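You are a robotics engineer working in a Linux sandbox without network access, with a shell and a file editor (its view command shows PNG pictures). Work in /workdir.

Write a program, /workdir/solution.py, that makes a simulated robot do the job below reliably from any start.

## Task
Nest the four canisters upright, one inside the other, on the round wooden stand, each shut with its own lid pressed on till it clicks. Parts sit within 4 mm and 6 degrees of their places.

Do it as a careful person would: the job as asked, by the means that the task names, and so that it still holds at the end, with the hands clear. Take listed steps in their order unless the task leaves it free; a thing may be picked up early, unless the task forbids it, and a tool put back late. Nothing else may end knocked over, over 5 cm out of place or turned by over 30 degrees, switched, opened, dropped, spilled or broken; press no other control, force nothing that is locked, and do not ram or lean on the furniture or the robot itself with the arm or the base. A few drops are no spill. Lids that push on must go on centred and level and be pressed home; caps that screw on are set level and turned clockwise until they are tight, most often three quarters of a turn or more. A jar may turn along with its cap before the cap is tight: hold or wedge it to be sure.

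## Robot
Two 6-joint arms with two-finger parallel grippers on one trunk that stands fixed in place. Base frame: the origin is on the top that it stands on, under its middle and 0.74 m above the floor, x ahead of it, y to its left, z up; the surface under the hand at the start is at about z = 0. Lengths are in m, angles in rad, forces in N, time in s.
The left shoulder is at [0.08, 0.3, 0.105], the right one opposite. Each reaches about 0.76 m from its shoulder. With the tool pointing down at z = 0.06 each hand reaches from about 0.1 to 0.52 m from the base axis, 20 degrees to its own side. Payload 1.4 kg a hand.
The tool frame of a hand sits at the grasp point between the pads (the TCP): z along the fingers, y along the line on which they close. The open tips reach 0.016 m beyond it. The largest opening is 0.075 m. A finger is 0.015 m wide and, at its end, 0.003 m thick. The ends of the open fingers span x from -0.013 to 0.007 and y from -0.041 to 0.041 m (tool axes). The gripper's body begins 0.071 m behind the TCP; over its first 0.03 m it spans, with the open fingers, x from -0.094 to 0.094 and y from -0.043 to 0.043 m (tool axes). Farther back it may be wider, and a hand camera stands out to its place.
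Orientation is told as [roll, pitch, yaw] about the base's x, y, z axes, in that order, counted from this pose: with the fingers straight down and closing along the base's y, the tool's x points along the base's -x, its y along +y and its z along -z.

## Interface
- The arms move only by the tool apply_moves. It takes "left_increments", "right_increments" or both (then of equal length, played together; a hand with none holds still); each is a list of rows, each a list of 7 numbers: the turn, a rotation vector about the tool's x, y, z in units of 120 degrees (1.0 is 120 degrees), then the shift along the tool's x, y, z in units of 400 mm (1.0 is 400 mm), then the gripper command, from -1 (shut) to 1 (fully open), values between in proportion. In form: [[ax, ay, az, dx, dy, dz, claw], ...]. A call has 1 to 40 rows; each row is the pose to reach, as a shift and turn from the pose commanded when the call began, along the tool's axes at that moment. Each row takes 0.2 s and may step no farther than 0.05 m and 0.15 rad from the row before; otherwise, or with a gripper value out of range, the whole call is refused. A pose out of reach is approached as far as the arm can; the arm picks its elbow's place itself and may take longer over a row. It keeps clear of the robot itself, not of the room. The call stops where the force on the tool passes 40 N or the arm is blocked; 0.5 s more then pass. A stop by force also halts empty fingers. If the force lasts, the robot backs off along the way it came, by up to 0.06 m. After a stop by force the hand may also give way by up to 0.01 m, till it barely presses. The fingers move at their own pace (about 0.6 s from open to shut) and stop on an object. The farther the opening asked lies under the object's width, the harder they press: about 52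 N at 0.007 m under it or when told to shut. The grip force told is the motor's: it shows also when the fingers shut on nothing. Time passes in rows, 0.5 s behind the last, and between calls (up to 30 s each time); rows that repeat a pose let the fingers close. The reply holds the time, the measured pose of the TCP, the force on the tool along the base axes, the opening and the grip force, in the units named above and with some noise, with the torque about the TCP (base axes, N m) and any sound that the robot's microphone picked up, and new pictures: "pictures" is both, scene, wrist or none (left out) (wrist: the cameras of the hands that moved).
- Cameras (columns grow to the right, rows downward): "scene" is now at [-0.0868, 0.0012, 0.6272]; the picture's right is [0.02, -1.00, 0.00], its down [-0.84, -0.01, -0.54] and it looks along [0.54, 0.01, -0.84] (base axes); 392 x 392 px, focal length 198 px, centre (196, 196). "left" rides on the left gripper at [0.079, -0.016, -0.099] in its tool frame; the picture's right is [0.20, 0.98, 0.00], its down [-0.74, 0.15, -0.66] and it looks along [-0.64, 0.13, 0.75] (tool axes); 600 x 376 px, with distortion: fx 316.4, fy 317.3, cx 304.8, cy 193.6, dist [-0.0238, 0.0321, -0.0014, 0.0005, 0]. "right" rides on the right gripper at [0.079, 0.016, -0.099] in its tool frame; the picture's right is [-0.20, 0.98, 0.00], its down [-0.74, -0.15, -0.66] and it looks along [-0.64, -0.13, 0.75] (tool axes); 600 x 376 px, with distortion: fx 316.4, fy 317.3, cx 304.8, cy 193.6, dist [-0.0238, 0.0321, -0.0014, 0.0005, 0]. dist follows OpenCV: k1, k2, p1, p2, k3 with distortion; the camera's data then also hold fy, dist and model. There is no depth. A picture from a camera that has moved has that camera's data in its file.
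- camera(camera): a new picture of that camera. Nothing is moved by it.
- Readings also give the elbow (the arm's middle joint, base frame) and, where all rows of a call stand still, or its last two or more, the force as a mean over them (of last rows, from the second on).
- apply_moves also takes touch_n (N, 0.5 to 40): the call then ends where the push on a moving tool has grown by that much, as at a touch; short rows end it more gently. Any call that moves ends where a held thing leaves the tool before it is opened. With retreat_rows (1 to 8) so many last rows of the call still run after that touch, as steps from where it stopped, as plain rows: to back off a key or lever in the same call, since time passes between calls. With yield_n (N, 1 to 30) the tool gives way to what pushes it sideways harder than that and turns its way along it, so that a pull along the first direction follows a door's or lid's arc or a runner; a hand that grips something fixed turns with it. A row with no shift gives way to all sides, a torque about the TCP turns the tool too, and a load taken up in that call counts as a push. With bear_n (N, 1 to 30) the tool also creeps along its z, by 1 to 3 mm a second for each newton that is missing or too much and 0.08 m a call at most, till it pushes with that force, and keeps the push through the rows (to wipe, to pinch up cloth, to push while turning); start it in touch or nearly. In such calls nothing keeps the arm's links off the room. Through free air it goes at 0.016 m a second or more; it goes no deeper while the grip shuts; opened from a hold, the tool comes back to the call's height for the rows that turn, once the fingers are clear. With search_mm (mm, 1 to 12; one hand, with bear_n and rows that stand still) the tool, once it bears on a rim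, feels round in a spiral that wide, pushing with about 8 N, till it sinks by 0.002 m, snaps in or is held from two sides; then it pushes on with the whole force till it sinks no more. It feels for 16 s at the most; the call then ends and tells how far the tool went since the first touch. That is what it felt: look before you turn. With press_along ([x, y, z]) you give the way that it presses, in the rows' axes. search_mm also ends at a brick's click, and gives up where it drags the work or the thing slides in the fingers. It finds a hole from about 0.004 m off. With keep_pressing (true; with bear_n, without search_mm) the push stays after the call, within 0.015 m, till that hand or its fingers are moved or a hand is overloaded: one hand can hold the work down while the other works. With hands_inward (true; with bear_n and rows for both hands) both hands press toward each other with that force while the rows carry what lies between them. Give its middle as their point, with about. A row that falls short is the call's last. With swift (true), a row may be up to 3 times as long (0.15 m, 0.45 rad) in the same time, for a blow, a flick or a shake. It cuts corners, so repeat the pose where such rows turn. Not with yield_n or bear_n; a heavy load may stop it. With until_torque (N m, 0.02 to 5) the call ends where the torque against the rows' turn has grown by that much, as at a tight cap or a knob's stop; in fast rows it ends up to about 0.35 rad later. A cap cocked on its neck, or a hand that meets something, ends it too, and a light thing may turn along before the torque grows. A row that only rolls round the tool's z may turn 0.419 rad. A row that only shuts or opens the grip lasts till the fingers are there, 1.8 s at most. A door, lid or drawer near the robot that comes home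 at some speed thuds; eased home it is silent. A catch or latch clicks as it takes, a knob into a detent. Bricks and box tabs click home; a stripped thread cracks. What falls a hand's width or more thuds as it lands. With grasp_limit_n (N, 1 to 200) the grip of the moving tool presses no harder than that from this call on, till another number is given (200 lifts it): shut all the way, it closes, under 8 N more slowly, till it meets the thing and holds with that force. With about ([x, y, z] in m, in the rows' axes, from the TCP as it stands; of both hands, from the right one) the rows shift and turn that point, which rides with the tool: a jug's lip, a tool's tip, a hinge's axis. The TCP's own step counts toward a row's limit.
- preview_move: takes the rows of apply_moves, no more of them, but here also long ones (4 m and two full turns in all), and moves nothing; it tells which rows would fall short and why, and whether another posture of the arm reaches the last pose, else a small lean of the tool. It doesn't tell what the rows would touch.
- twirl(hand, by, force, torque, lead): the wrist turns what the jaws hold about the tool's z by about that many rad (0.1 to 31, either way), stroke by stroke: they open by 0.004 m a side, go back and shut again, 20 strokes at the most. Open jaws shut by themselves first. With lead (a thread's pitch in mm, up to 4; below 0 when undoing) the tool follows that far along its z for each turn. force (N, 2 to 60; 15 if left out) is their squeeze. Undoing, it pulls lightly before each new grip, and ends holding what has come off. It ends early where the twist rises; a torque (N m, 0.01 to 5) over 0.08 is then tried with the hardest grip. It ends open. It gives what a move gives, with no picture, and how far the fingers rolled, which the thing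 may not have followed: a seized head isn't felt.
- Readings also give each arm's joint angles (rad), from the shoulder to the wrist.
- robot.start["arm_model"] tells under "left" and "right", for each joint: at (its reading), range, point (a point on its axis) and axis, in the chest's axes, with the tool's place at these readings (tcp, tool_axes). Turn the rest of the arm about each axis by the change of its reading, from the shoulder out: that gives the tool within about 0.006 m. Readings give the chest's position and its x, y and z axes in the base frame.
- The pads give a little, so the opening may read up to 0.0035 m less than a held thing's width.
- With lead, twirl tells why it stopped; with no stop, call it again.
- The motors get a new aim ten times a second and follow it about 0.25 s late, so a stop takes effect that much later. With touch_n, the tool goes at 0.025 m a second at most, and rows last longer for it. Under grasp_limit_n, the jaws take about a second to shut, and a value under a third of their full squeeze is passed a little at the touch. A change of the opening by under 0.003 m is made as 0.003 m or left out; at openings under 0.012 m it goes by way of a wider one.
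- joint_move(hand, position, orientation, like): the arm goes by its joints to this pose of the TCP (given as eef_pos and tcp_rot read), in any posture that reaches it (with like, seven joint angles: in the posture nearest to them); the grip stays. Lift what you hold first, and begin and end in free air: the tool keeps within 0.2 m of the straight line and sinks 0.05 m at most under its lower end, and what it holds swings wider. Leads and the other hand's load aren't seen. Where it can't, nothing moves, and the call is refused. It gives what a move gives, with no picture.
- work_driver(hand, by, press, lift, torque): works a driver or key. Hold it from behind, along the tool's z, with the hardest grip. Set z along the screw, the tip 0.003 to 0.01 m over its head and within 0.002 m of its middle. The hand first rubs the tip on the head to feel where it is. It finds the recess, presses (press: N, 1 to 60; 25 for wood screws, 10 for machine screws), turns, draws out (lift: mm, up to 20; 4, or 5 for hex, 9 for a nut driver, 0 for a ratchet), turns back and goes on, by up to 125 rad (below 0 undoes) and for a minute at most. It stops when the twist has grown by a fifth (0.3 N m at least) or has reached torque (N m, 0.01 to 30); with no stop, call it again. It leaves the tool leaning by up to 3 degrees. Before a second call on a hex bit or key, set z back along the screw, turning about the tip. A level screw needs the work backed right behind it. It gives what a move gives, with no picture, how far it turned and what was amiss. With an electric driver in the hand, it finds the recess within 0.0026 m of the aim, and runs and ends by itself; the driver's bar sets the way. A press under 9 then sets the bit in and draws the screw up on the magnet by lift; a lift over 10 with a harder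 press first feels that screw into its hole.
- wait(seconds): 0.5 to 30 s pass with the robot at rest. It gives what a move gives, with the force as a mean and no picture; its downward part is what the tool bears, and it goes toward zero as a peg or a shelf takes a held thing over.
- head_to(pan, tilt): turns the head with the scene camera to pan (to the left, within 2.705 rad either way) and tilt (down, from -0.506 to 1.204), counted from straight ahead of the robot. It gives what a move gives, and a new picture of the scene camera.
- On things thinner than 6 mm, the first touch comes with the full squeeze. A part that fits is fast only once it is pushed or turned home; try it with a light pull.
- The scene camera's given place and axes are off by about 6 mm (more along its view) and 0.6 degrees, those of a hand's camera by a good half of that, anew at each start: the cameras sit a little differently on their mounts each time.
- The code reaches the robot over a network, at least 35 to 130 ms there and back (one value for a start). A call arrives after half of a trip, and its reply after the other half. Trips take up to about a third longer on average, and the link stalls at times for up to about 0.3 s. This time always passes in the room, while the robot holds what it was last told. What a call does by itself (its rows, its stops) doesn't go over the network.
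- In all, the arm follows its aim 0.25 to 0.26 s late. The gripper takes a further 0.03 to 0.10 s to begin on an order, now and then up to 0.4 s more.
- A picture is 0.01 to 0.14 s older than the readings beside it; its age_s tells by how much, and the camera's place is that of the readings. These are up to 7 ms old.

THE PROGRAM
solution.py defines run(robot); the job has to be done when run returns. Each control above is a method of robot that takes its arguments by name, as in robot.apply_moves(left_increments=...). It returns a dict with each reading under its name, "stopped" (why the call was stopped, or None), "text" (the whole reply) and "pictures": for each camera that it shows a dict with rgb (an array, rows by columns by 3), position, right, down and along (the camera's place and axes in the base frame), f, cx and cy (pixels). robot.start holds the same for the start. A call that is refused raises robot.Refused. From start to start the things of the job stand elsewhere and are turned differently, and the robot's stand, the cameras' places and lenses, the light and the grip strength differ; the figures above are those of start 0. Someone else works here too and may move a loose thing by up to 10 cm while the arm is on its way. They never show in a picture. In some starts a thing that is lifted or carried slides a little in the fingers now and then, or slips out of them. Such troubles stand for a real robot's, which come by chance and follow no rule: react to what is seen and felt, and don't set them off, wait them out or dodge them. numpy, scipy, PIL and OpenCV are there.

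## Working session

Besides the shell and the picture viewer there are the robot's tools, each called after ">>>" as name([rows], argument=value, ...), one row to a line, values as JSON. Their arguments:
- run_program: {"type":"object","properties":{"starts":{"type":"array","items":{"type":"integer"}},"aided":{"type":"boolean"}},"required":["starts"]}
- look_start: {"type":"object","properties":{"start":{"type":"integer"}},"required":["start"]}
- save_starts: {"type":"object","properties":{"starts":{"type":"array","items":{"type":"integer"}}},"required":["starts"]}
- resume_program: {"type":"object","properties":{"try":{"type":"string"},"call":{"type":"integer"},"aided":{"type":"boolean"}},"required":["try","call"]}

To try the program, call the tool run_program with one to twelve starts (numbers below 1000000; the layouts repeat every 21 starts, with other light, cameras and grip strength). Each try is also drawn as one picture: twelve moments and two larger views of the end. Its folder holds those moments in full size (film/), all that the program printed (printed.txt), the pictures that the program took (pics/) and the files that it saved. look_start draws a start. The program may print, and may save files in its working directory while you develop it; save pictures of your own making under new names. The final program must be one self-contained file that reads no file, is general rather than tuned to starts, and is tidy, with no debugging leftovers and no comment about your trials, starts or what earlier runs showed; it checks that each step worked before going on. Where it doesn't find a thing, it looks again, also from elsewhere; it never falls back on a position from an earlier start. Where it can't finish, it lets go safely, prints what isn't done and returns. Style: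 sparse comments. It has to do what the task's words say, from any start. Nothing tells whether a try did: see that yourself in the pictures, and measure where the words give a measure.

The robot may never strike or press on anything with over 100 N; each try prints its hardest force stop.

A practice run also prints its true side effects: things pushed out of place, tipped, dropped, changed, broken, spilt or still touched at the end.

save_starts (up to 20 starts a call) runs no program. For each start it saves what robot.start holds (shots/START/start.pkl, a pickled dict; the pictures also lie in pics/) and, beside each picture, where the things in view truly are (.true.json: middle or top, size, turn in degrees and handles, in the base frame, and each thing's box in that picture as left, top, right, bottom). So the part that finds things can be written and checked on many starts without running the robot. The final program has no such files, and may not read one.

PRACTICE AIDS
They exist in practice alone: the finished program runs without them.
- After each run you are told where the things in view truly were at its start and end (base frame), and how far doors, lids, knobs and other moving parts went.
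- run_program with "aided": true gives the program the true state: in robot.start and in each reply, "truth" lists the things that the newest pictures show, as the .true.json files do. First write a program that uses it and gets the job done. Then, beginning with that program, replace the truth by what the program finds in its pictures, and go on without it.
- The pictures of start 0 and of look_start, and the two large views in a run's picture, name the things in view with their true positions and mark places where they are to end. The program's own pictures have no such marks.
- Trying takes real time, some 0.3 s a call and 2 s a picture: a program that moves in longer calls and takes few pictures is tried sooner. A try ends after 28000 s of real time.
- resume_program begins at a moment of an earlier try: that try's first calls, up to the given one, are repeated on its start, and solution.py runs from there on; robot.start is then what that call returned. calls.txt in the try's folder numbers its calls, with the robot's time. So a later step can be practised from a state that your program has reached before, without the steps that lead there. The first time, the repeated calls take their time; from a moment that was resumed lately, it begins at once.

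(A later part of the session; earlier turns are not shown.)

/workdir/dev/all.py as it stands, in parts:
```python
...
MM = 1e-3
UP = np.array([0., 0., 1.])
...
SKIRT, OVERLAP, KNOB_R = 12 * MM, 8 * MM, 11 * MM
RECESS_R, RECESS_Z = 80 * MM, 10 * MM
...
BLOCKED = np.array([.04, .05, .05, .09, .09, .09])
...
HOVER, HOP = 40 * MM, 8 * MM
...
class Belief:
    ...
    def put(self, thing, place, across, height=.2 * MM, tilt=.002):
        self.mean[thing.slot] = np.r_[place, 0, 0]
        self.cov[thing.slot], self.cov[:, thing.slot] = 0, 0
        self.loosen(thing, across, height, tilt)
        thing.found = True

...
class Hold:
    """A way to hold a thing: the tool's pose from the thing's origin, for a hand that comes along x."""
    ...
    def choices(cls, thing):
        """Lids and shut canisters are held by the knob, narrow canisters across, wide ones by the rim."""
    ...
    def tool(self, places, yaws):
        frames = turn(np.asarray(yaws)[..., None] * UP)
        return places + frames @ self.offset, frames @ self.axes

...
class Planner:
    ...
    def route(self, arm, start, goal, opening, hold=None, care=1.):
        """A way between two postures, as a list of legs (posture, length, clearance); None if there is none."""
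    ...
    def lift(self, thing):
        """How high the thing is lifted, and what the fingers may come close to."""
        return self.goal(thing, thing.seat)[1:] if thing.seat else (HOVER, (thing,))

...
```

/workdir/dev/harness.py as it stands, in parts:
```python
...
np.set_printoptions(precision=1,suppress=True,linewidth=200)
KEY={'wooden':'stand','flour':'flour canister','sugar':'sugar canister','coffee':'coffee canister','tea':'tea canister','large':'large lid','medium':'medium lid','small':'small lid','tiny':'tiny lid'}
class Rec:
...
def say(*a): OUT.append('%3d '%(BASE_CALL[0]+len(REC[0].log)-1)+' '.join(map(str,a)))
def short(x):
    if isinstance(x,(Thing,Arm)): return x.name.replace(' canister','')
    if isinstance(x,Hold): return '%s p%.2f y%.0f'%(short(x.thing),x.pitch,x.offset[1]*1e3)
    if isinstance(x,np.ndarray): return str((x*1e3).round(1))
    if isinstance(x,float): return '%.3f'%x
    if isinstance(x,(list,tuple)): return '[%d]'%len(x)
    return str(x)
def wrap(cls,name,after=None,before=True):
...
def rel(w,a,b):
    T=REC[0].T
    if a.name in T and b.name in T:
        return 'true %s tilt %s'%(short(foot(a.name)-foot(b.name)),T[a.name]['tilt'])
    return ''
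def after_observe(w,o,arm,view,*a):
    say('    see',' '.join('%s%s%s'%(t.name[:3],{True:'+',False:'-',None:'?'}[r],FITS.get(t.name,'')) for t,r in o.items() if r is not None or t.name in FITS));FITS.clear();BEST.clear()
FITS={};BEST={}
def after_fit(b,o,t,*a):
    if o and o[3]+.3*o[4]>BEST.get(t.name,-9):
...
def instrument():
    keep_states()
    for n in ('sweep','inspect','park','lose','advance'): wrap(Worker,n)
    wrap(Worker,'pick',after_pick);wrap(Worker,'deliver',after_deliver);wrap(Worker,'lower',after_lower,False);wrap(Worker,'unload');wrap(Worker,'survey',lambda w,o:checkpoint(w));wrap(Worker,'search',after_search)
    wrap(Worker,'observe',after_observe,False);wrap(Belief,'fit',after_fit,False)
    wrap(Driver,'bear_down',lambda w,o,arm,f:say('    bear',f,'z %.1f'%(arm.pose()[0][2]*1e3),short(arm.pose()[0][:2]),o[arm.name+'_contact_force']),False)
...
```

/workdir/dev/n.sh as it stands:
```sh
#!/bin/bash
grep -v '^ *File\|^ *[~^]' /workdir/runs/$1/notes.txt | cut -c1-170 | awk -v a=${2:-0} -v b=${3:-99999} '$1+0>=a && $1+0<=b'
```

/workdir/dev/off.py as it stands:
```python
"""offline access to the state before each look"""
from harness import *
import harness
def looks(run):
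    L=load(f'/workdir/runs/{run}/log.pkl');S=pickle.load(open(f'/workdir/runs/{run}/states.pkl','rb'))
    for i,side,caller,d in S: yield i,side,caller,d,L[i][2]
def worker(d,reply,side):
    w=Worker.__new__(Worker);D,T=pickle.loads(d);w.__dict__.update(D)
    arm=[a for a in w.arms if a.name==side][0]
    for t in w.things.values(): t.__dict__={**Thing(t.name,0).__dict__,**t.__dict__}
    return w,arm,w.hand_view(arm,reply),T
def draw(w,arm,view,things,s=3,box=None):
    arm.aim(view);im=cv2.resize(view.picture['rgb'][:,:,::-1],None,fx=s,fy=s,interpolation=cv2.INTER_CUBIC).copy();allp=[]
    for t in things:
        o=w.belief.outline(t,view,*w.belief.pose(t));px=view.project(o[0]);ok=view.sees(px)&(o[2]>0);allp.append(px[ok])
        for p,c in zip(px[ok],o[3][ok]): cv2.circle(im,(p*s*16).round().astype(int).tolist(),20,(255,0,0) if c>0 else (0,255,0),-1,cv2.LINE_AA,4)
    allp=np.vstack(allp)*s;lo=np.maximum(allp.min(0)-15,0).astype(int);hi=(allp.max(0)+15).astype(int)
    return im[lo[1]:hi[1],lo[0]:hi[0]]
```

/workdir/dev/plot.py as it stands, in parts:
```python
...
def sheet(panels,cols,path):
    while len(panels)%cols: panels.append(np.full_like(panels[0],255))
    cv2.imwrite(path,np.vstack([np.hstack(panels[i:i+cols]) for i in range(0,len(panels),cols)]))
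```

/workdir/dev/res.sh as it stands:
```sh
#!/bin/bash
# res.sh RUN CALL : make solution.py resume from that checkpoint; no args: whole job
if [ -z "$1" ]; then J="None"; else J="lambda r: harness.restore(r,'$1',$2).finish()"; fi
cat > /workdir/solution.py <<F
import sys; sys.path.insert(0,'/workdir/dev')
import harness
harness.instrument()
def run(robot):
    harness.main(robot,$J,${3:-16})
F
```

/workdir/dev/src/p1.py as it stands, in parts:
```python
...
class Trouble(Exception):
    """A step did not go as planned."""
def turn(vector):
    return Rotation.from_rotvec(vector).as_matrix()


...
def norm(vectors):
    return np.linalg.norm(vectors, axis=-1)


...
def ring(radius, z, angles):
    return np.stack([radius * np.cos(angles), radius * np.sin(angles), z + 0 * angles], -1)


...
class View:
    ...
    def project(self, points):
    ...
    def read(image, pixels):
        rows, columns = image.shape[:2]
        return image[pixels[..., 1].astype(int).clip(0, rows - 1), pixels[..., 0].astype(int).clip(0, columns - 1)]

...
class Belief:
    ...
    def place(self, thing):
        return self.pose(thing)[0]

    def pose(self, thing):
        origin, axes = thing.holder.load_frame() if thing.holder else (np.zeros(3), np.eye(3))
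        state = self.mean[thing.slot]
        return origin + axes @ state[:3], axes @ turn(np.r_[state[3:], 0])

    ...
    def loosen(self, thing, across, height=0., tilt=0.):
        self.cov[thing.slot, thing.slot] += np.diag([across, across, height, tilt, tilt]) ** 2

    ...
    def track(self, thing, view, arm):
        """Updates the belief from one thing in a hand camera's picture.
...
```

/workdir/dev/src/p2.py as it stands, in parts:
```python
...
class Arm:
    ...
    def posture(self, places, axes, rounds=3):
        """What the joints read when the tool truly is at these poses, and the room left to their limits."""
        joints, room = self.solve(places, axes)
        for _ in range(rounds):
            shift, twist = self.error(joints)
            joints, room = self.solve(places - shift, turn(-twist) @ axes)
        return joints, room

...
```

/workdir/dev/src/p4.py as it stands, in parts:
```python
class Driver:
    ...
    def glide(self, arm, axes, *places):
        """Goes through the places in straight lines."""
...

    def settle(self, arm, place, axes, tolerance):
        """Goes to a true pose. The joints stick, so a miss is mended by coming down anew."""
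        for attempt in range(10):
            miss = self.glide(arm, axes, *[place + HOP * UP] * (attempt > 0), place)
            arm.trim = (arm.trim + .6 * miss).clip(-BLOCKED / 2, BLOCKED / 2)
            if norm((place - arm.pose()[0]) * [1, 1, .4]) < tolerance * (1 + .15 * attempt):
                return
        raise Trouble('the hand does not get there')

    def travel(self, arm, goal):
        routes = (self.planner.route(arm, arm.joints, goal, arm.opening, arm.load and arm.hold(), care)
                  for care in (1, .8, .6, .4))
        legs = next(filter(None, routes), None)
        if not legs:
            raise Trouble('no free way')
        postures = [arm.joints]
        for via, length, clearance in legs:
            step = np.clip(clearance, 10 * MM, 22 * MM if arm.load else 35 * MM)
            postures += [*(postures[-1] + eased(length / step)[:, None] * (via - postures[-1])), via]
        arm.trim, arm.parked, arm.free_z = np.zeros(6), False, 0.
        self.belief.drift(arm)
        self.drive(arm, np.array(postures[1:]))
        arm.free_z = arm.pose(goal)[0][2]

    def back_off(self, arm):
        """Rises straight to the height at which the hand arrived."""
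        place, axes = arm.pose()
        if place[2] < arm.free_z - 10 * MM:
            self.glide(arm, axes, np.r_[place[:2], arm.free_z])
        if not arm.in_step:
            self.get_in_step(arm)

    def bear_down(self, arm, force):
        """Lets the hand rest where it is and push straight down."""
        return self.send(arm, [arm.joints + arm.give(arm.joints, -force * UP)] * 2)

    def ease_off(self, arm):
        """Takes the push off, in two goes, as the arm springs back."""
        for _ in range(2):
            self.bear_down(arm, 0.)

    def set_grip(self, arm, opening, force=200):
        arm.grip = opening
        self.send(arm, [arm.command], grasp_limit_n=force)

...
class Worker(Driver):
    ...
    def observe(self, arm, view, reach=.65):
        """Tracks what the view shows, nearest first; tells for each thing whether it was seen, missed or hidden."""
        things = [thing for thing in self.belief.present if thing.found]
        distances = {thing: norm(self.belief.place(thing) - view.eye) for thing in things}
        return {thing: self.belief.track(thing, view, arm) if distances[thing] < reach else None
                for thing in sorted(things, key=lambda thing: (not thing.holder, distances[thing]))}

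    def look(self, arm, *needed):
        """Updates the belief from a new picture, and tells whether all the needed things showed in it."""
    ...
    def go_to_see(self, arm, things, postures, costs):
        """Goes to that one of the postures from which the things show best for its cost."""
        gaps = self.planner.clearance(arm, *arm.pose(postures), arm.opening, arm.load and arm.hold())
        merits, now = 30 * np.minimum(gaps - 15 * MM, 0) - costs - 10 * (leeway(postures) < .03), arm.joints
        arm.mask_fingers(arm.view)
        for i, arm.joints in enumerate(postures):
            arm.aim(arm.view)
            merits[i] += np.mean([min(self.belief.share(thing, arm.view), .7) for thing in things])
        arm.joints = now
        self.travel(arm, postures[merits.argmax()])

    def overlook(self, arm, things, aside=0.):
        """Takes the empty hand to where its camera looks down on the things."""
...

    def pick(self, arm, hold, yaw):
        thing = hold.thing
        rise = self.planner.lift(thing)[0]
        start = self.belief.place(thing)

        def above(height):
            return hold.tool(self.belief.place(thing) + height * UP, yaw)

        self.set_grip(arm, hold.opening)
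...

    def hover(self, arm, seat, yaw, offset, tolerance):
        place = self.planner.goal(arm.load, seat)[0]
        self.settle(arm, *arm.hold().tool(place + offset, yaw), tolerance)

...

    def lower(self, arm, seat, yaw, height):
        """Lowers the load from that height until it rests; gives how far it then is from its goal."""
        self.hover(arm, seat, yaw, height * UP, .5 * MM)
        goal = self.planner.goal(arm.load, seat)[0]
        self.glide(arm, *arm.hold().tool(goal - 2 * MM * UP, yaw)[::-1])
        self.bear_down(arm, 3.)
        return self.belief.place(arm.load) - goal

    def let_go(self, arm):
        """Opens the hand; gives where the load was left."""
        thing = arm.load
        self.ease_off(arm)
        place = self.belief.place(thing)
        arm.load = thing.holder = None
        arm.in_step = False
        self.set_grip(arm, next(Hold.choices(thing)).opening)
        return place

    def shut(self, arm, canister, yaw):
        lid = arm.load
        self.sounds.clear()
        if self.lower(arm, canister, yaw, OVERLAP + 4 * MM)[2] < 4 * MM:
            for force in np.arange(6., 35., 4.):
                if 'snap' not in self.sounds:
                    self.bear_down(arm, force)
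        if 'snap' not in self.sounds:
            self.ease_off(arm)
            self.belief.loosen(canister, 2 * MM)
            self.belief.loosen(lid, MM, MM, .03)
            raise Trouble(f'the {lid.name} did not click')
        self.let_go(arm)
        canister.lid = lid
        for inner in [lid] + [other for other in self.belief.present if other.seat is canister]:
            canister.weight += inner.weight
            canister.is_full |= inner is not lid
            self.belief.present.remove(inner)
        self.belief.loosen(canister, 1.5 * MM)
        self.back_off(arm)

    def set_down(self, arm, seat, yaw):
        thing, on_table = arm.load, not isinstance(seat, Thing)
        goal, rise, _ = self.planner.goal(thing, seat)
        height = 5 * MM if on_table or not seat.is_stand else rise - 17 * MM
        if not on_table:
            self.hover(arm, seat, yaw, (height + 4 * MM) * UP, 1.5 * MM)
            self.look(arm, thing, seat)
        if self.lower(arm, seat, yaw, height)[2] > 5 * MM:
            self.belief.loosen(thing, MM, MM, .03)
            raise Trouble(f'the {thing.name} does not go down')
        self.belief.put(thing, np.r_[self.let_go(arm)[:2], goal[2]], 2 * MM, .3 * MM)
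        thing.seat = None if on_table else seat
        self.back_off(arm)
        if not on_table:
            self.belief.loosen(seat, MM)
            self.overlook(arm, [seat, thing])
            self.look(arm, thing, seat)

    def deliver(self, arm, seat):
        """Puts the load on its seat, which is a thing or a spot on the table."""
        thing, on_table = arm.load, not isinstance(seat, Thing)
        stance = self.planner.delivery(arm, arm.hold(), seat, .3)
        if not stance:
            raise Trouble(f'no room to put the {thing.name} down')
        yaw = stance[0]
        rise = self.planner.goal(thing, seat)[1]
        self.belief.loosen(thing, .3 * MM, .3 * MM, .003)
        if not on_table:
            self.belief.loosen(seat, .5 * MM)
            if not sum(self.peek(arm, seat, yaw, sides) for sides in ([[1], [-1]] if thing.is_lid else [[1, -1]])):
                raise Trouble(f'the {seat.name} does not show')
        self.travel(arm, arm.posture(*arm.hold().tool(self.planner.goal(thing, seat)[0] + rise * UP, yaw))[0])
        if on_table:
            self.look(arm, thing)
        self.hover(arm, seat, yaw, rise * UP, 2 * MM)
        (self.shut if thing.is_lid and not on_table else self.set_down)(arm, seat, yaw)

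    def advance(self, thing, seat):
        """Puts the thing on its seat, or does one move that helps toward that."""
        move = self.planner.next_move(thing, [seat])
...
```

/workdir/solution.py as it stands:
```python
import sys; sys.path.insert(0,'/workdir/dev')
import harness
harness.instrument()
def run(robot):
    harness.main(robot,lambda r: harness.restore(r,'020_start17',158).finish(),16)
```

View /workdir/dev/m0.png

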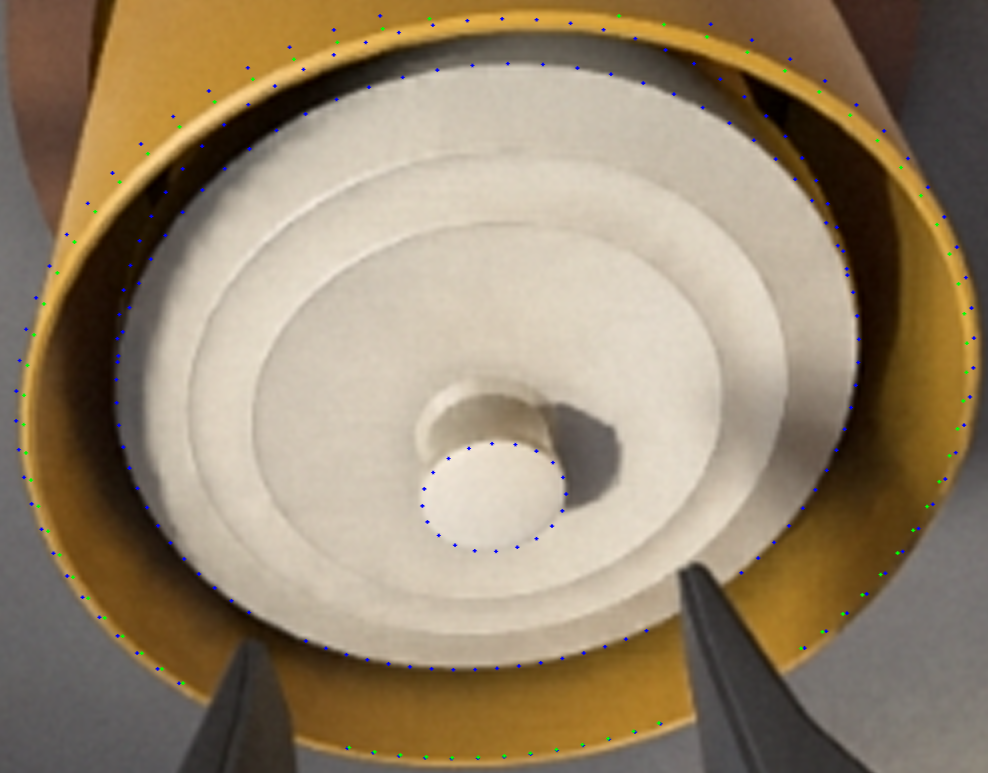

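```bash
cd /workdir/dev && cat >> off.py <<'E'
def true_foot(r,T,name):
    for t in r.get('truth',[]):
        if KEY.get(t['name'].split()[0])==name: return np.array([*t['centre'][:2],t['foot_top_z'][0]])
def strip(w,arm,view,t,radius,z,half=4*MM):
    arm.aim(view);o,A=w.belief.pose(t);eye=(view.eye-o)@A
    ang=np.arctan2(eye[1],eye[0])+np.linspace(-np.pi,np.pi,300);P=o+ring(radius,z,ang)@A.T;tan=ring(1,0,ang+np.pi/2)@A.T
    ray=view.eye-P;n=np.cross(tan,ray);n/=norm(n)[:,None];n*=np.sign(n@(A[:,2]))[:,None] if 0 else 1
    px=view.project(P[None]+np.linspace(half,-half,81)[:,None,None]*n[None])-.5
    im=cv2.remap(view.picture['rgb'][:,:,::-1],px.astype(np.float32),None,cv2.INTER_CUBIC);im=cv2.resize(im,None,fx=2,fy=2)
    for k in (-2,-1,0,1,2): im[81+k*20,::(6 if k==0 else 20)]=(255,255,0)
    cv2.putText(im,'el %.0f d %.0f'%(np.degrees(np.arctan2(eye[2]-z,norm(eye[:2]))),norm(eye-[0,0,z])*1e3),(4,14),0,.5,(255,255,255));return im
E
python - <<'E'
from off import *
from plot import sheet
P=[]
for i,side,caller,d,r in looks('022_start17'):
    c=i+158
    if c in (288,189,176,276,170,228,203,301):
        w,arm,v,T=worker(d,r,side);th=w.things
        b=th['flour canister' if c>220 else 'sugar canister']
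        if c==288:
            a=th['sugar canister'];w.belief.track(a,v,arm);w.belief.put(b,w.belief.place(a)-[3*MM,0,4*MM],.2*MM)
            pr=np.diag(np.r_[[.5*MM]*3,.004,.004,1e-4,.1,.1,.3,.3]**2);arm.aim(v);print(w.belief.fit(b,v,pr,np.zeros(10))[::3])
        else: w.observe(arm,v)
        P.append(strip(w,arm,v,b,b.radius-MM,b.height-MM))
sheet(P,2,'m0.png')
E
```

```text
(array([-0. ,  0. ,  0. ,  0. ,  0. ,  0. ,  0. , -0. ,  0. ,  0.4]), np.float64(0.5400655059880939))
```

View /workdir/dev/m0.png

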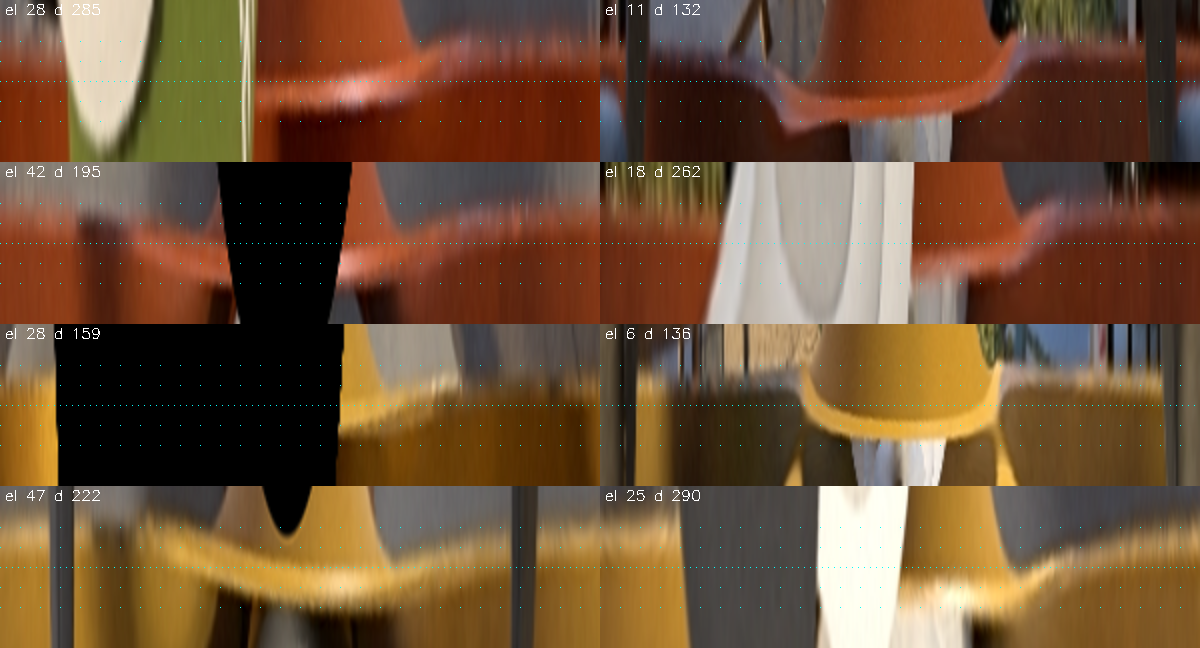

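```bash
cd /workdir/dev && python - <<'E'
s=open('src/p4.py').read()
a=s.index('    def settle(');b=s.index('    def travel(')
s=s[:a]+'''    def settle(self, arm, place, axes, tolerance, slack=None, hop=HOP):
        """Goes to a true pose. The joints stick, so a miss is mended by coming down anew."""
        for attempt in range(10):
            miss = self.glide(arm, axes, *[place + hop * UP] * (attempt > 0), place)
            arm.trim = (arm.trim + .6 * miss).clip(-BLOCKED / 2, BLOCKED / 2)
            miss = (place - arm.pose()[0]) / (1 + .15 * attempt)
            if norm(miss[:2]) < tolerance and abs(miss[2]) < (slack or 2 * tolerance + .5 * MM):
                return
        raise Trouble('the hand does not get there')

'''+s[b:]
s=s.replace('''    def travel(self, arm, goal):
        routes = (self.planner.route(arm, arm.joints, goal, arm.opening, arm.load and arm.hold(), care)
                  for care in (1, .8, .6, .4))
''','''    def travel(self, arm, *goals):
        """Goes to the first of the postures to which there is a free way."""
        routes = (self.planner.route(arm, arm.joints, goal, arm.opening, arm.load and arm.hold(), care)
                  for care in (1, .8, .6, .4) for goal in goals)
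''').replace("arm.free_z = arm.pose(goal)[0][2]","arm.free_z = arm.pose(postures[-1])[0][2]")
s=s.replace("self.travel(arm, postures[merits.argmax()])","self.travel(arm, *postures[np.argsort(-merits)[:3]])")
a=s.index('    def pick(');b=s.index('    def hover(')
s=s[:a]+'''    def grasp(self, arm, hold, yaw, rise):
        thing = hold.thing
        start = self.belief.place(thing)

        def above(height):
            return hold.tool(self.belief.place(thing) + height * UP, yaw)

        self.set_grip(arm, hold.opening)
        self.travel(arm, arm.posture(*above(rise))[0])
        self.belief.loosen(thing, .5 * MM)
        seen = False
        for height, following, tolerance in ((HOVER, 5 * MM, 2 * MM), (5 * MM, 0., MM)):
            if height < rise and not seen:
                self.glide(arm, *above(height)[::-1])
            seen |= self.look(arm, thing)
            if norm(self.belief.place(thing) - start) > 12 * MM:
                raise Trouble(f'the {thing.name} has moved')
            self.settle(arm, *above(following), tolerance)
        if not seen and not thing.seat:
            thing.confirmed = False
            raise Trouble(f'the {thing.name} does not show')
        self.set_grip(arm, 0., 10 + 12 * thing.weight)
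        if not hold.width - 5 * MM < arm.opening < hold.width + 5 * MM:
            arm.in_step = False
            self.set_grip(arm, hold.opening)
            self.belief.loosen(thing, 5 * MM)
            raise Trouble(f'the grip on the {thing.name} failed')
        place, axes = arm.pose()
        frame = turn(yaw * UP)
        offset = (self.belief.place(thing) - place) @ frame
        arm.load, arm.load_axes, thing.holder, thing.seat = thing, axes.T @ frame, arm, None
        self.belief.put(thing, offset, 1.5 * MM, .7 * MM, .012)

    def pick(self, arm, hold, yaw):
        self.grasp(arm, hold, yaw, self.planner.lift(hold.thing)[0])
        self.back_off(arm)
        self.look(arm, hold.thing)

'''+s[b:]
a=s.index('    def lower(');b=s.index('    def let_go(')
s=s[:a]+s[b:]
s=s.replace('''        if self.lower(arm, canister, yaw, OVERLAP + 4 * MM)[2] < 4 * MM:
            for force''','''        goal = self.planner.goal(lid, canister)[0]
        self.hover(arm, canister, yaw, (OVERLAP + 4 * MM) * UP, .6 * MM)
        self.glide(arm, *arm.hold().tool(goal - 2 * MM * UP, yaw)[::-1])
        self.bear_down(arm, 3.)
        if self.belief.place(lid)[2] < goal[2] + 4 * MM:
            for force''')
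s=s.replace('''        thing = arm.load
        self.ease_off(arm)
        place = self.belief.place(thing)
''','''        thing = arm.load
        place = self.belief.place(thing)
''')
s=s.replace('''        if 'snap' not in self.sounds:
            self.ease_off(arm)
''','''        self.ease_off(arm)
        if 'snap' not in self.sounds:
''')
a=s.index('    def set_down(');b=s.index('    def deliver(')
s=s[:a]+'''    def land(self, arm, seat, yaw, goal, height):
        """Lowers the load from that height onto the goal, and leaves it there."""
        thing = arm.load
        self.settle(arm, *arm.hold().tool(goal - 1.5 * MM * UP, yaw), .6 * MM if isinstance(seat, Thing) else 4 * MM,
                    3 * MM, height + 1.5 * MM)
        self.belief.put(thing, np.r_[self.let_go(arm)[:2], goal[2]], 1.5 * MM, .3 * MM)
        thing.seat = seat if isinstance(seat, Thing) else None
        self.back_off(arm)

    def nest(self, arm, seat, yaw):
        """Stands the load in the seat, checks from above how well it is centred, and corrects that."""
        thing, hold = arm.load, arm.hold()
        hold.opening = next(Hold.choices(thing)).opening
        height = seat.height - RECESS_Z + 5 * MM if seat.is_stand else 6 * MM
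        self.hover(arm, seat, yaw, (height + 4 * MM) * UP, 1.5 * MM)
        self.look(arm, thing, seat)
        self.hover(arm, seat, yaw, height * UP, MM)
        self.land(arm, seat, yaw, self.planner.goal(thing, seat)[0], height)
        for attempt in range(4):
            self.belief.loosen(seat, .5 * MM)
            self.overlook(arm, [seat, thing])
            self.look(arm, thing, seat)
            miss = (self.belief.place(thing) - self.belief.place(seat)) * [1, 1, 0]
            if norm(miss) < (1.2 + .3 * attempt) * MM or attempt == 3:
                return
            self.grasp(arm, hold, yaw, HOVER)
            arm.free_z += self.planner.goal(thing, seat)[1] - HOVER
            goal = self.belief.place(thing) - miss
            self.glide(arm, *arm.hold().tool(goal + 6 * MM * UP, yaw)[::-1])
            self.land(arm, seat, yaw, goal, 6 * MM)

'''+s[b:]
s=s.replace('''        if on_table:
            self.look(arm, thing)
        self.hover(arm, seat, yaw, rise * UP, 2 * MM)
        (self.shut if thing.is_lid and not on_table else self.set_down)(arm, seat, yaw)
''','''        if on_table:
            self.look(arm, thing)
            self.land(arm, seat, yaw, seat, HOP)
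        else:
            self.hover(arm, seat, yaw, rise * UP, 2 * MM)
            (self.shut if thing.is_lid else self.nest)(arm, seat, yaw)
''')
open('src/p4.py','w').write(s)
s=open('harness.py').read()
s=s.replace("wrap(Worker,'lower',after_lower,False);","wrap(Worker,'let_go',lambda w,o,arm:say('    let go',short(o-w.belief.place(arm.errand)) if isinstance(arm.errand,Thing) else ''),False);wrap(Worker,'grasp');")
s=s.replace("def after_observe(w,o,arm,view,*a):\n","""def after_observe(w,o,arm,view,*a):
    for t in o:
        if o[t] and t.seat and o.get(t.seat) and not t.holder: say('    check',short(t),rel(w,t,t.seat),'believed',short(w.belief.place(t)-w.belief.place(t.seat)))
""")
open('harness.py','w').write(s)
E
./res.sh
```

```text
(no output)
```

>>> run_program(starts=[0,1,3,7], aided=true)

```text
start 0: the program ran to its end; ended at 1053 s after 439 calls; force stops 0; side effects: none; picture: runs/023_start0/film.png
truly, at the start (base frame, m): wooden stand middle [0.465, -0.042, 0.011], turned 91.0 degrees; flour canister middle [0.174, -0.15, 0.062], turned -10.0 degrees; sugar canister middle [0.195, 0.091, 0.048], turned -82.0 degrees; coffee canister middle [0.243, 0.283, 0.035], turned 107.0 degrees; tea canister middle [0.487, -0.395, 0.021], turned -108.0 degrees; large canister lid middle [0.485, 0.16, 0.014], turned 0.0 degrees; medium canister lid middle [0.537, -0.239, 0.014], turned -77.0 degrees; small canister lid middle [0.607, -0.439, 0.014], turned 12.0 degrees; tiny canister lid middle [0.458, 0.323, 0.014], turned 73.0 degrees
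truly, at the end (base frame, m): wooden stand middle [0.465, -0.042, 0.011], turned 91.0 degrees; flour canister middle [0.465, -0.044, 0.072], turned -49.0 degrees; large canister lid middle [0.465, -0.044, 0.139], turned -73.0 degrees
104     =>  tiny lid true [ 0.  0. 34.] tilt 0 
146     =>  tea true [0. 0. 4.] tilt 0 believed [ 0.9 -0.2  3. ]
201     =>  small lid true [ 0.  0. 61.] tilt 0 
226     =>  coffee true [-1.  0.  4.] tilt 0 believed [-0.3  0.2  3.8]
260     =>  medium lid true [ 0.  0. 88.] tilt 0 
302     =>  flour true [ 1. -1. 10.] tilt 0 believed [ 0.6  0.2 10. ]
331     =>  sugar true [-2.  0.  4.] tilt 0 believed [-0.3 -0.6  3.8]
367    ! stopped in row 7 (right hand): the held thing left the tool; the commanded pose is now the measured one None
367    TROUBLE in pick stopped in row 7 (right hand): the held thing left the tool; the commanded pose is now the measured one
373    TROUBLE in deliver the flour canister does not show
377    TROUBLE in deliver the flour canister does not show
381    TROUBLE in deliver the flour canister does not show
392    TROUBLE in grasp the large lid is not where it was
437     =>  large lid true [  0.   0. 115.] tilt 0 
439 calls 440 pics 95 real 940 cpu 52

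start 1: the program ran to its end; ended at 345 s after 132 calls; force stops 0; side effects: none; picture: runs/023_start1/film.png
truly, at the start (base frame, m): wooden stand middle [0.375, 0.25, 0.011], turned -90.0 degrees; flour canister middle [0.631, 0.381, 0.062], turned 173.0 degrees; sugar canister middle [0.55, -0.002, 0.048], turned -108.0 degrees; coffee canister middle [0.436, -0.195, 0.035], turned 82.0 degrees; tea canister middle [0.496, 0.644, 0.021], turned 105.0 degrees; large canister lid middle [0.332, 0.012, 0.014], turned 142.0 degrees; medium canister lid middle [0.402, 0.466, 0.014], turned -168.0 degrees; small canister lid middle [0.131, 0.531, 0.014], turned 36.0 degrees; tiny canister lid middle [0.259, -0.206, 0.014], turned -39.0 degrees
truly, at the end (base frame, m): wooden stand middle [0.375, 0.25, 0.011], turned -90.0 degrees; flour canister middle [0.631, 0.381, 0.062], turned 173.0 degrees; sugar canister middle [0.55, -0.002, 0.048], turned -108.0 degrees; coffee canister middle [0.436, -0.195, 0.035], turned 82.0 degrees; tea canister middle [0.436, -0.197, 0.025], turned -58.0 degrees; large canister lid middle [0.332, 0.012, 0.014], turned 142.0 degrees; medium canister lid middle [0.402, 0.466, 0.014], turned -168.0 degrees; small canister lid middle [0.131, 0.531, 0.014], turned 36.0 degrees; tiny canister lid middle [0.436, -0.197, 0.052], turned -41.0 degrees
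130    TROUBLE in advance no way to bring the small lid to the coffee canister
130    TROUBLE in advance no way to bring the small lid to the coffee canister
130    TROUBLE in advance no way to bring the small lid to the coffee canister
130    TROUBLE in advance no way to bring the small lid to the coffee canister
130    TROUBLE in advance no way to bring the small lid to the coffee canister
130    TROUBLE in advance no way to bring the small lid to the coffee canister
130    TROUBLE in advance no way to bring the small lid to the coffee canister
130    TROUBLE in advance no way to bring the small lid to the coffee canister
130    TROUBLE in advance no way to bring the small lid to the coffee canister
130    TROUBLE in advance no way to bring the small lid to the coffee canister
130    TROUBLE in advance no way to bring the small lid to the coffee canister
130    TROUBLE in advance no way to bring the small lid to the coffee canister
130    TROUBLE in advance no way to bring the small lid to the coffee canister
130    TROUBLE in advance no way to bring the small lid to the coffee canister
130    TROUBLE in advance no way to bring the small lid to the coffee canister
132 calls 133 pics 36 real 334 cpu 60

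start 3: the program ran to its end; ended at 378 s after 135 calls; force stops 0; side effects: none; picture: runs/023_start3/film.png
truly, at the start (base frame, m): wooden stand middle [0.38, 0.248, 0.011], turned -90.0 degrees; flour canister middle [0.474, 0.466, 0.062], turned -89.0 degrees; sugar canister middle [0.618, 0.17, 0.048], turned -83.0 degrees; coffee canister middle [0.44, 0.011, 0.035], turned -105.0 degrees; tea canister middle [0.369, 0.613, 0.021], turned 52.0 degrees; large canister lid middle [0.26, 0.028, 0.014], turned -174.0 degrees; medium canister lid middle [0.286, 0.435, 0.014], turned -180.0 degrees; small canister lid middle [0.214, 0.598, 0.014], turned -42.0 degrees; tiny canister lid middle [0.414, -0.218, 0.014], turned 108.0 degrees
truly, at the end (base frame, m): wooden stand middle [0.38, 0.248, 0.011], turned -90.0 degrees; flour canister middle [0.474, 0.466, 0.062], turned -89.0 degrees; sugar canister middle [0.618, 0.17, 0.048], turned -83.0 degrees; coffee canister middle [0.44, 0.011, 0.035], turned -105.0 degrees; large canister lid middle [0.26, 0.028, 0.014], turned -174.0 degrees; medium canister lid middle [0.286, 0.435, 0.014], turned -180.0 degrees; tiny canister lid middle [0.439, 0.013, 0.052], turned 152.0 degrees
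133    TROUBLE in advance no way to bring the small lid to the coffee canister
133    TROUBLE in advance no way to bring the small lid to the coffee canister
133    TROUBLE in advance no way to bring the small lid to the coffee canister
133    TROUBLE in advance no way to bring the small lid to the coffee canister
133    TROUBLE in advance no way to bring the small lid to the coffee canister
133    TROUBLE in advance no way to bring the small lid to the coffee canister
133    TROUBLE in advance no way to bring the small lid to the coffee canister
133    TROUBLE in advance no way to bring the small lid to the coffee canister
133    TROUBLE in advance no way to bring the small lid to the coffee canister
133    TROUBLE in advance no way to bring the small lid to the coffee canister
133    TROUBLE in advance no way to bring the small lid to the coffee canister
133    TROUBLE in advance no way to bring the small lid to the coffee canister
133    TROUBLE in advance no way to bring the small lid to the coffee canister
133    TROUBLE in advance no way to bring the small lid to the coffee canister
133    TROUBLE in advance no way to bring the small lid to the coffee canister
135 calls 136 pics 36 real 410 cpu 123

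start 7: the program ran to its end; ended at 1202 s after 549 calls; force stops 0; side effects: none; picture: runs/023_start7/film.png
truly, at the start (base frame, m): wooden stand middle [0.425, -0.25, 0.011], turned 90.0 degrees; flour canister middle [0.218, -0.404, 0.062], turned 102.0 degrees; sugar canister middle [0.242, -0.145, 0.048], turned 88.0 degrees; coffee canister middle [0.364, 0.207, 0.035], turned 118.0 degrees; tea canister middle [0.305, -0.649, 0.021], turned -40.0 degrees; large canister lid middle [0.449, -0.003, 0.014], turned -5.0 degrees; medium canister lid middle [0.541, -0.441, 0.014], turned 9.0 degrees; small canister lid middle [0.582, -0.613, 0.014], turned 137.0 degrees; tiny canister lid middle [0.545, 0.163, 0.014], turned -14.0 degrees
truly, at the end (base frame, m): wooden stand middle [0.425, -0.25, 0.011], turned 90.0 degrees; flour canister middle [0.425, -0.252, 0.072], turned 150.0 degrees; sugar canister middle [0.425, -0.253, 0.062], turned 54.0 degrees; large canister lid middle [0.425, -0.252, 0.139], turned -31.0 degrees; medium canister lid middle [0.425, -0.253, 0.116], turned 33.0 degrees; small canister lid middle [0.424, -0.251, 0.093], turned 177.0 degrees
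228    TROUBLE in deliver the small lid did not click
247     =>  small lid true [ 0.  0. 61.] tilt 0 
294     =>  coffee true [-2.  1.  4.] tilt 0 believed [-1.2 -0.5  2.6]
331     =>  medium lid true [ 0.  0. 88.] tilt 0 
344    TROUBLE in deliver the stand does not show
346    TROUBLE in deliver the stand does not show
348    TROUBLE in deliver the stand does not show
350    TROUBLE in deliver the stand does not show
372    TROUBLE in deliver the stand does not show
374    TROUBLE in deliver the stand does not show
376    TROUBLE in deliver the stand does not show
378    TROUBLE in deliver the stand does not show
437     =>  flour true [ 0. -2. 10.] tilt 0 believed [-0.8 -0.9  9.5]
517     =>  sugar true [ 0. -1.  4.] tilt 0 believed [ 0.2 -1.7  1.8]
547     =>  large lid true [  0.   0. 115.] tilt 0 
549 calls 550 pics 132 real 1135 cpu 72
```

```bash
cd /workdir/dev && ./n.sh 023_start0 360 412 | grep -v 'bear\|park' | cut -c1-130; echo; for r in 0 1 3 7; do ./n.sh 023_start$r | grep 'check\|let go' | cut -c1-90 | sed 's/  */ /g' ; done | grep -v 'let go $' | tr '\n' ';' | sed 's/ tilt 0//g'; echo; ./n.sh 023_start7 205 246 | grep -v 'park' | cut -c1-110;  ./n.sh 023_start7 331 346 | cut -c1-110
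```

```text
360     see lar+67/89/1.3 sta+68/38/0.9
363     see lar+66/86/0.7 sta+67/37/0.5
367    ! stopped in row 7 (right hand): the held thing left the tool; the commanded pose is now the measured one None
367    TROUBLE in pick stopped in row 7 (right hand): the held thing left the tool; the commanded pose is now the measured one
369 unload right
369 deliver right flour
371     check sugar true [-2.  0.  4.] tilt 0 believed [-0.6 -0.1  3.7]
371     check flour true [ 1. -1. 10.] tilt 0 believed [ 0.3 -1.1 10.4]
371     see lar-12/20/2.3 sug+74/88/2.9 flo+72/68/2.5 sta+59/51/1.5
373     check sugar true [-2.  0.  4.] tilt 0 believed [-1.3  0.4  3.7]
373     see lar-14/16/8.2 sug+73/87/0.4 flo+68/88/2.2
373    TROUBLE in deliver the flour canister does not show
373 unload right
373 deliver right flour
375     check sugar true [-2.  0.  4.] tilt 0 believed [-1.1  0.2  3.5]
375     see lar-14/21/5.8 sug+71/86/1.5 flo+72/68/1.9
377     check sugar true [-2.  0.  4.] tilt 0 believed [-1.7  0.6  3.5]
377     see lar-18/18/10.6 sug+73/87/0.8 flo+68/88/1.5
377    TROUBLE in deliver the flour canister does not show
377 unload right
377 deliver right flour
379     check sugar true [-2.  0.  4.] tilt 0 believed [-1.6  0.4  3.5]
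379     see lar-11/21/8.2 sug+71/86/1.3 flo+73/73/1.6
381     check sugar true [-2.  0.  4.] tilt 0 believed [-1.8  0.6  3.5]
381     see lar-17/24/11.5 sug+72/88/0.9 flo+67/89/0.9
381    TROUBLE in deliver the flour canister does not show
381 unload right
381 deliver right [ 400. -280.    0.]
383     see lar-3/5/0.7 sta+62/36/1.3
387     let go [ -63.4 -235.6  -10.8]
389 advance large lid flour
389 pick right large lid p0.46 y-0 0.060
389 grasp right large lid p0.46 y-0 0.060 0.040
392     see lar-1/-1/1.8 sta+61/35/1.4
392 lose large lid
392    TROUBLE in grasp the large lid is not where it was
395 search [2]
395     found [('lar', 12)]
395 inspect large lid
398     see lar+65/94/12.4 sta+56/55/0.9
398 advance large lid flour
400 pick right large lid p0.46 y-0 1.153
400 grasp right large lid p0.46 y-0 1.153 0.040
404     see lar+67/89/1.0 sta+68/37/1.1
407     see lar+66/88/0.4 sta+67/38/0.4

102 let go [-1.4 -0.5 32.6];127 let go [0.4 0.3 3.3];131 check tea true [-2. 0. 4.] believed [-1.5 -0.4 3.8];134 check tea true [-2. 0. 4.] believed [-1.4 0.1 3.5];136 check tea true [-2. 0. 4.] believed [-1.3 0.2 3.2];142 let go [0.8 0.6 2.9];146 check tea true [0. 0. 4.] believed [ 0.9 -0.2 3. ];183 check tea true [0. 0. 4.] believed [ 1. -0.9 2.8];185 check tea true [0. 0. 4.] believed [ 0.8 -0.7 2.8];199 let go [-0.2 0.3 56.6];222 let go [-0.1 0.4 3.7];226 check coffee true [-1. 0. 4.] believed [-0.3 0.2 3.8];241 check coffee true [-1. 0. 4.] believed [-1.1 0.4 3.7];243 check coffee true [-1. 0. 4.] believed [-1. 0.3 3.6];258 let go [ 1.8 -0.8 82.4];282 let go [ 0.3 1. 10.8];286 check flour true [ 1. 1. 10.] believed [-1.4 1.4 10.1];298 let go [ 2. -0.7 11.5];302 check flour true [ 1. -1. 10.] believed [ 0.6 0.2 10. ];327 let go [0.1 0.4 3.7];331 check sugar true [-2. 0. 4.] believed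 [-0.3 -0.6 3.8];371 check sugar true [-2. 0. 4.] believed [-0.6 -0.1 3.7];371 check flour true [ 1. -1. 10.] believed [ 0.3 -1.1 10.4];373 check sugar true [-2. 0. 4.] believed [-1.3 0.4 3.7];375 check sugar true [-2. 0. 4.] believed [-1.1 0.2 3.5];377 check sugar true [-2. 0. 4.] believed [-1.7 0.6 3.5];379 check sugar true [-2. 0. 4.] believed [-1.6 0.4 3.5];381 check sugar true [-2. 0. 4.] believed [-1.8 0.6 3.5];387 let go [ -63.4 -235.6 -10.8];415 check sugar true [-2. 0. 4.] believed [-1.6 0.7 3.4];415 check flour true [ 1. -1. 10.] believed [ 0.8 -1.5 10.5];417 check sugar true [-2. 0. 4.] believed [-1.4 0.6 3.4];435 let go [ 0.6 -0.8 113.8];104 let go [ 0.5 -0.4 29.8];126 let go [-0.1 -0.5 3.5];130 check tea true [ 0. -2. 4.] believed [ 0.5 -0.9 3.9];103 let go [-0.4 0.3 31.5];129 let go [ 0. -0.6 3.5];133 check tea true [-1. 2. 4.] believed [-0.6 1. 3.9];150 let go [ 0.3 -0.3 31.3];176 let go [-0.1 0.4 3.1];180 check tea true [-1. 0. 4.] believed [-1. 0.3 3.9];218 check tea true [-1. 0. 4.] believed [-0.9 -0.1 3.6];220 check tea true [-1. 0. 4.] believed [-1.1 -0.2 3.5];231 check tea true [ 0. -1. 4.] believed [-0.4 -0.7 3.4];233 check tea true [ 0. -1. 4.] believed [-0.3 0.1 3.3];245 let go [-0.4 -1.3 55. ];270 let go [ 0.5 -0.4 4.1];274 check coffee true [-1. -1. 4.] believed [-0.3 -1.4 3.9];277 check coffee true [-1. -1. 4.] believed [-0.5 -2. 3.5];279 check coffee true [-1. -1. 4.] believed [-0.4 -2. 3.3];290 let go [-0.7 0.2 3.2];294 check coffee true [-2. 1. 4.] believed [-1.2 -0.5 2.6];310 check coffee true [-2. 1. 4.] believed [-1.1 -0.6 2.6];312 check coffee true [-2. 1. 4.] believed [-1.6 0.2 2.8];329 let go [-0.9 -0.4 84.5];357 let go [ -95. -214.4 2.4];383 let go [ -97. -214. 0.8];405 let go [-0.1 -0.2 10.5];409 check flour true [-2. -1. 10.] believed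 [-1.9 -0.4 10. ];419 let go [ 1. 0.7 10.8];423 check flour true [ 1. -1. 10.] believed [ 1.9 -1.2 9.7];433 let go [0.3 0.5 9.8];437 check flour true [ 0. -2. 10.] believed [-0.8 -0.9 9.5];458 let go [ 1.3 -0.3 4.8];462 check sugar true [0. 0. 4.] believed [ 0.4 -1.4 4. ];465 check sugar true [0. 0. 4.] believed [ 1.3 -1.5 3.8];468 check sugar true [0. 0. 4.] believed [ 1.1 -1.1 3.6];477 let go [ 0.3 -0.1 3.4];481 check sugar true [ 0. -1. 4.] believed [ 0.2 -1.9 2.8];484 check sugar true [ 0. -1. 4.] believed [-0. -1.9 3. ];486 check sugar true [ 0. -1. 4.] believed [-0. -1.6 3. ];496 let go [-0.9 -0.3 2.1];500 check sugar true [ 0. -1. 4.] believed [-0.5 -1.9 2.3];503 check sugar true [ 0. -1. 4.] believed [ 0.1 -1.4 2.4];505 check sugar true [ 0. -1. 4.] believed [ 0. -1.3 2.5];513 let go [0.6 0.1 2.2];517 check sugar true [ 0. -1. 4.] believed [ 0.2 -1.7 1.8];528 check sugar true [ 0. -1. 4.] believed [ 0.7 -1.8 2. ];545 let go [ 0.8 1.6 112.7];
205 pick left small lid p0.05 y-0 -0.871
205 grasp left small lid p0.05 y-0 -0.871 0.040
209     see sma+59/88/2.4 lar+59/86/0.4
212     see sma+59/78/1.1 lar+51/73/0.7
216     see sma+55/76/0.8 lar+58/87/1.3
216     held [  1.7   0.2 -28.7   0.1  -1.9] planned [  1.    0.  -30.1] w 22.7 lag [  3.6  -9.9 -10.1   8.   
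216 deliver left coffee
218     check tea true [-1.  0.  4.] tilt 0 believed [-0.9 -0.1  3.6]
218     see sma+62/33/0.2 tea+67/66/1.7 cof+52/81/2.6 lar+43/72/1.4
220     check tea true [-1.  0.  4.] tilt 0 believed [-1.1 -0.2  3.5]
220     see sma+60/19/0.1 tea+65/85/2.3 cof+53/83/1.6 lar+64/90/1.3
226     bear 3.0 z 94.2 [351.7 210. ] [-1.1, -0.2, 3.6]
227     bear 0.0 z 94.5 [351.7 210.4] [0.8, -0.4, 1.9]
228     bear 0.0 z 94.6 [351.8 210.8] [0.4, 0.7, 1.3]
228    TROUBLE in deliver the small lid did not click
229 unload left
229 deliver left coffee
231     check tea true [ 0. -1.  4.] tilt 0 believed [-0.4 -0.7  3.4]
231     see sma+59/36/4.2 tea+64/68/1.4 cof+46/87/1.6 lar+41/69/0.6
233     check tea true [ 0. -1.  4.] tilt 0 believed [-0.3  0.1  3.3]
233     see sma+62/19/0.6 tea+68/87/1.4 cof+58/88/4.6 lar+64/90/0.9
238     bear 3.0 z 94.0 [351.2 209.7] [-1.0, -0.2, 2.4]
239     bear 6.0 z 93.5 [351.3 209.4] [-1.5, 0.9, 5.4]
240     bear 10.0 z 93.0 [351.4 209.4] [-0.6, -0.2, 9.3]
241     bear 14.0 z 91.8 [351.4 209.3] [-0.8, -0.1, 12.5]
242    ! None snap
242     bear 18.0 z 86.9 [351.6 209.4] [-0.6, -1.0, 15.1]
243     bear 0.0 z 88.1 [351.5 208.9] [-1.5, 0.2, -0.6]
244     bear 0.0 z 88.2 [351.4 208.7] [-2.7, 1.1, -1.1]
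245     let go [-0.4 -1.3 55. ]
331     =>  medium lid true [ 0.  0. 88.] tilt 0 
331 advance flour stand
331 park left
331 pick right flour p0.20 y-77 -0.600
331 grasp right flour p0.20 y-77 -0.600 0.040
335     see flo+55/87/7.7
337     see flo+48/85/1.5
341     see flo+54/78/2.2
341     held [   4.4   75.9 -116.6    3.4    8.2] planned [   3.9   77.  -116.3] w 5.0 lag [ -3.8   4.6 -11.7 
341 deliver right stand
344     see flo?54/65/10.6 sta+60/84/2.4
344    TROUBLE in deliver the stand does not show
344 unload right
344 deliver right stand
346     see flo?53/78/10.0 sta+59/81/1.7
346    TROUBLE in deliver the stand does not show
346 unload right
346 deliver right stand
```

```bash
cd /workdir/dev && cat why.py | head -40; cat mock.py | head -60
```

```text
from harness import *
w=Worker.__new__(Worker);w.__dict__.update(pickle.load(open('/tmp/stuck%s.pkl'%sys.argv[1],'rb')))
P=w.planner;thing,seat=w.undone()[0];B=w.belief
print(thing.name,seat.name,[(t.name[:3],(B.place(t)[:2]).round(2).tolist()) for t in B.present])
def detail(arm,hold,place,rise,touching,force=0):
    turns = np.array([0, -.35, .35, -.7, .7, -1.05, 1.05, -1.4, 1.4]);heights = np.linspace(0, rise, 4)
    places, axes = hold.tool(place + np.tile(heights, len(turns))[:, None] * UP,arm.heading(place) + turns.repeat(len(heights)))
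    room=arm.posture(places, axes, 1)[1].reshape(9,-1).min(1);g=P.clearance(arm, places, axes, hold.opening, hold, touching).reshape(9,-1).min(1)
    return ' '.join('%d'%(x*1e3) if r>.05 else '.' for x,r in zip(g,room))
for arm in w.arms:
    print(arm.name,'reach %.2f %.2f'%(arm.reach(B.place(thing)),arm.reach(B.place(seat))))
    for h in Hold.choices(thing): print('  %.2f'%h.pitch,'pick',detail(arm,h,B.place(thing),*P.lift(thing)),'| put',detail(arm,h,*P.goal(thing,seat)))
print(P.assess(thing,[seat])[0])
for m,near in ((thing,B.place(seat)),(seat,B.place(thing))):
    print(m.name,[(s[:2].round(2).tolist(),P.imagine(m,s,thing,[seat])) for s in P.spots(m,near)])
"""Kinematic mock: perfect perception, teleporting things; tests the planner."""
from harness import *
import harness,json
class MockRobot:
    class Refused(Exception): pass
    def __init__(s,start): s.start=start
def layout(s):
    T={KEY[t['name'].split()[0]]:np.array(t['centre'])*[1,1,0] for t in json.load(open(f'/workdir/shots/{s}/pics/000_scene.true.json'))['things']}
    return T
class Mock(Worker):
    def __init__(s,seed,T):
        super().__init__(MockRobot(pickle.load(open(f'/workdir/shots/{seed%21}/start.pkl','rb'))));s.notes=[];s.seed=seed;s.T=T
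    def survey(s):
        for n,p in s.T.items(): s.belief.put(s.things[n],p,.001);s.things[n].confirmed=True
        for a in s.arms:
            a.joints=a.command=a.lookout(1.65*a.side,.22,.21);a.calibrated=a.parked=a.in_step=True
        footprints = [s.belief.place(thing) + ring(thing.radius, 0, around(16)) for thing in s.belief.present]
        s.planner.table = ConvexHull(np.vstack(footprints + [arm.base for arm in s.arms])[:, :2]).equations
    def drive(s,arm,j):
        room=leeway(j)
        if room.min()<-.005: s.notes.append('ROOM%.3f'%room.min())
        arm.joints=arm.command=j[-1];return 0*j[-1]
    def bear_down(s,arm,f): return {'heard':'snap'}
    def set_grip(s,arm,o,f=0): arm.grip=o;arm.opening=o if o else s.w
    def travel(s,arm,goal):
        try: super().travel(arm,goal)
        except Trouble:
            st=np.array([arm.state(*arm.pose()),arm.state(*arm.pose(goal))])
            s.notes.append('NOWAY %s %s %s %s'%(arm.name,st.round(2).tolist(),s.planner.clearance(arm,*arm.poses(st),arm.opening,arm.load and arm.hold()).round(3).tolist(),arm.load and arm.load.name));raise SystemError
    def look(s,*a): return True
    def find_all(s):
        pickle.dump({k:v for k,v in s.__dict__.items() if k not in('robot','reply')},open('/tmp/stuck%d.pkl'%s.seed,'wb'))
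        raise SystemError('STUCK '+s.undone()[0][0].name+' '+str(sys.exc_info()[1]))
    def touch_down(s,arm,seat,yaw,h): s.hover(arm,seat,yaw,0*UP,.001);return 0
    def pick(s,arm,hold,yaw):
        s.w=hold.width;s.notes.append('%s:%s/%.2f'%(arm.name[0],hold.thing.name[:3],hold.pitch));super().pick(arm,hold,yaw)
    def deliver(s,arm,seat):
        if not isinstance(seat,Thing): s.notes[-1]+='>(%.2f,%.2f)'%tuple(seat[:2])
        super().deliver(arm,seat)
if __name__=='__main__':
    for s in map(int,sys.argv[1:]):
        w=Mock(s,layout(s%21));t0=time.time()
        try: w.work()
        except (Trouble,SystemError) as e: w.notes.append('TROUBLE '+str(e))
        print(s,'OK ' if not w.undone() else 'FAIL',' '.join(w.notes),'%.0fs'%(time.time()-t0),flush=True)
```

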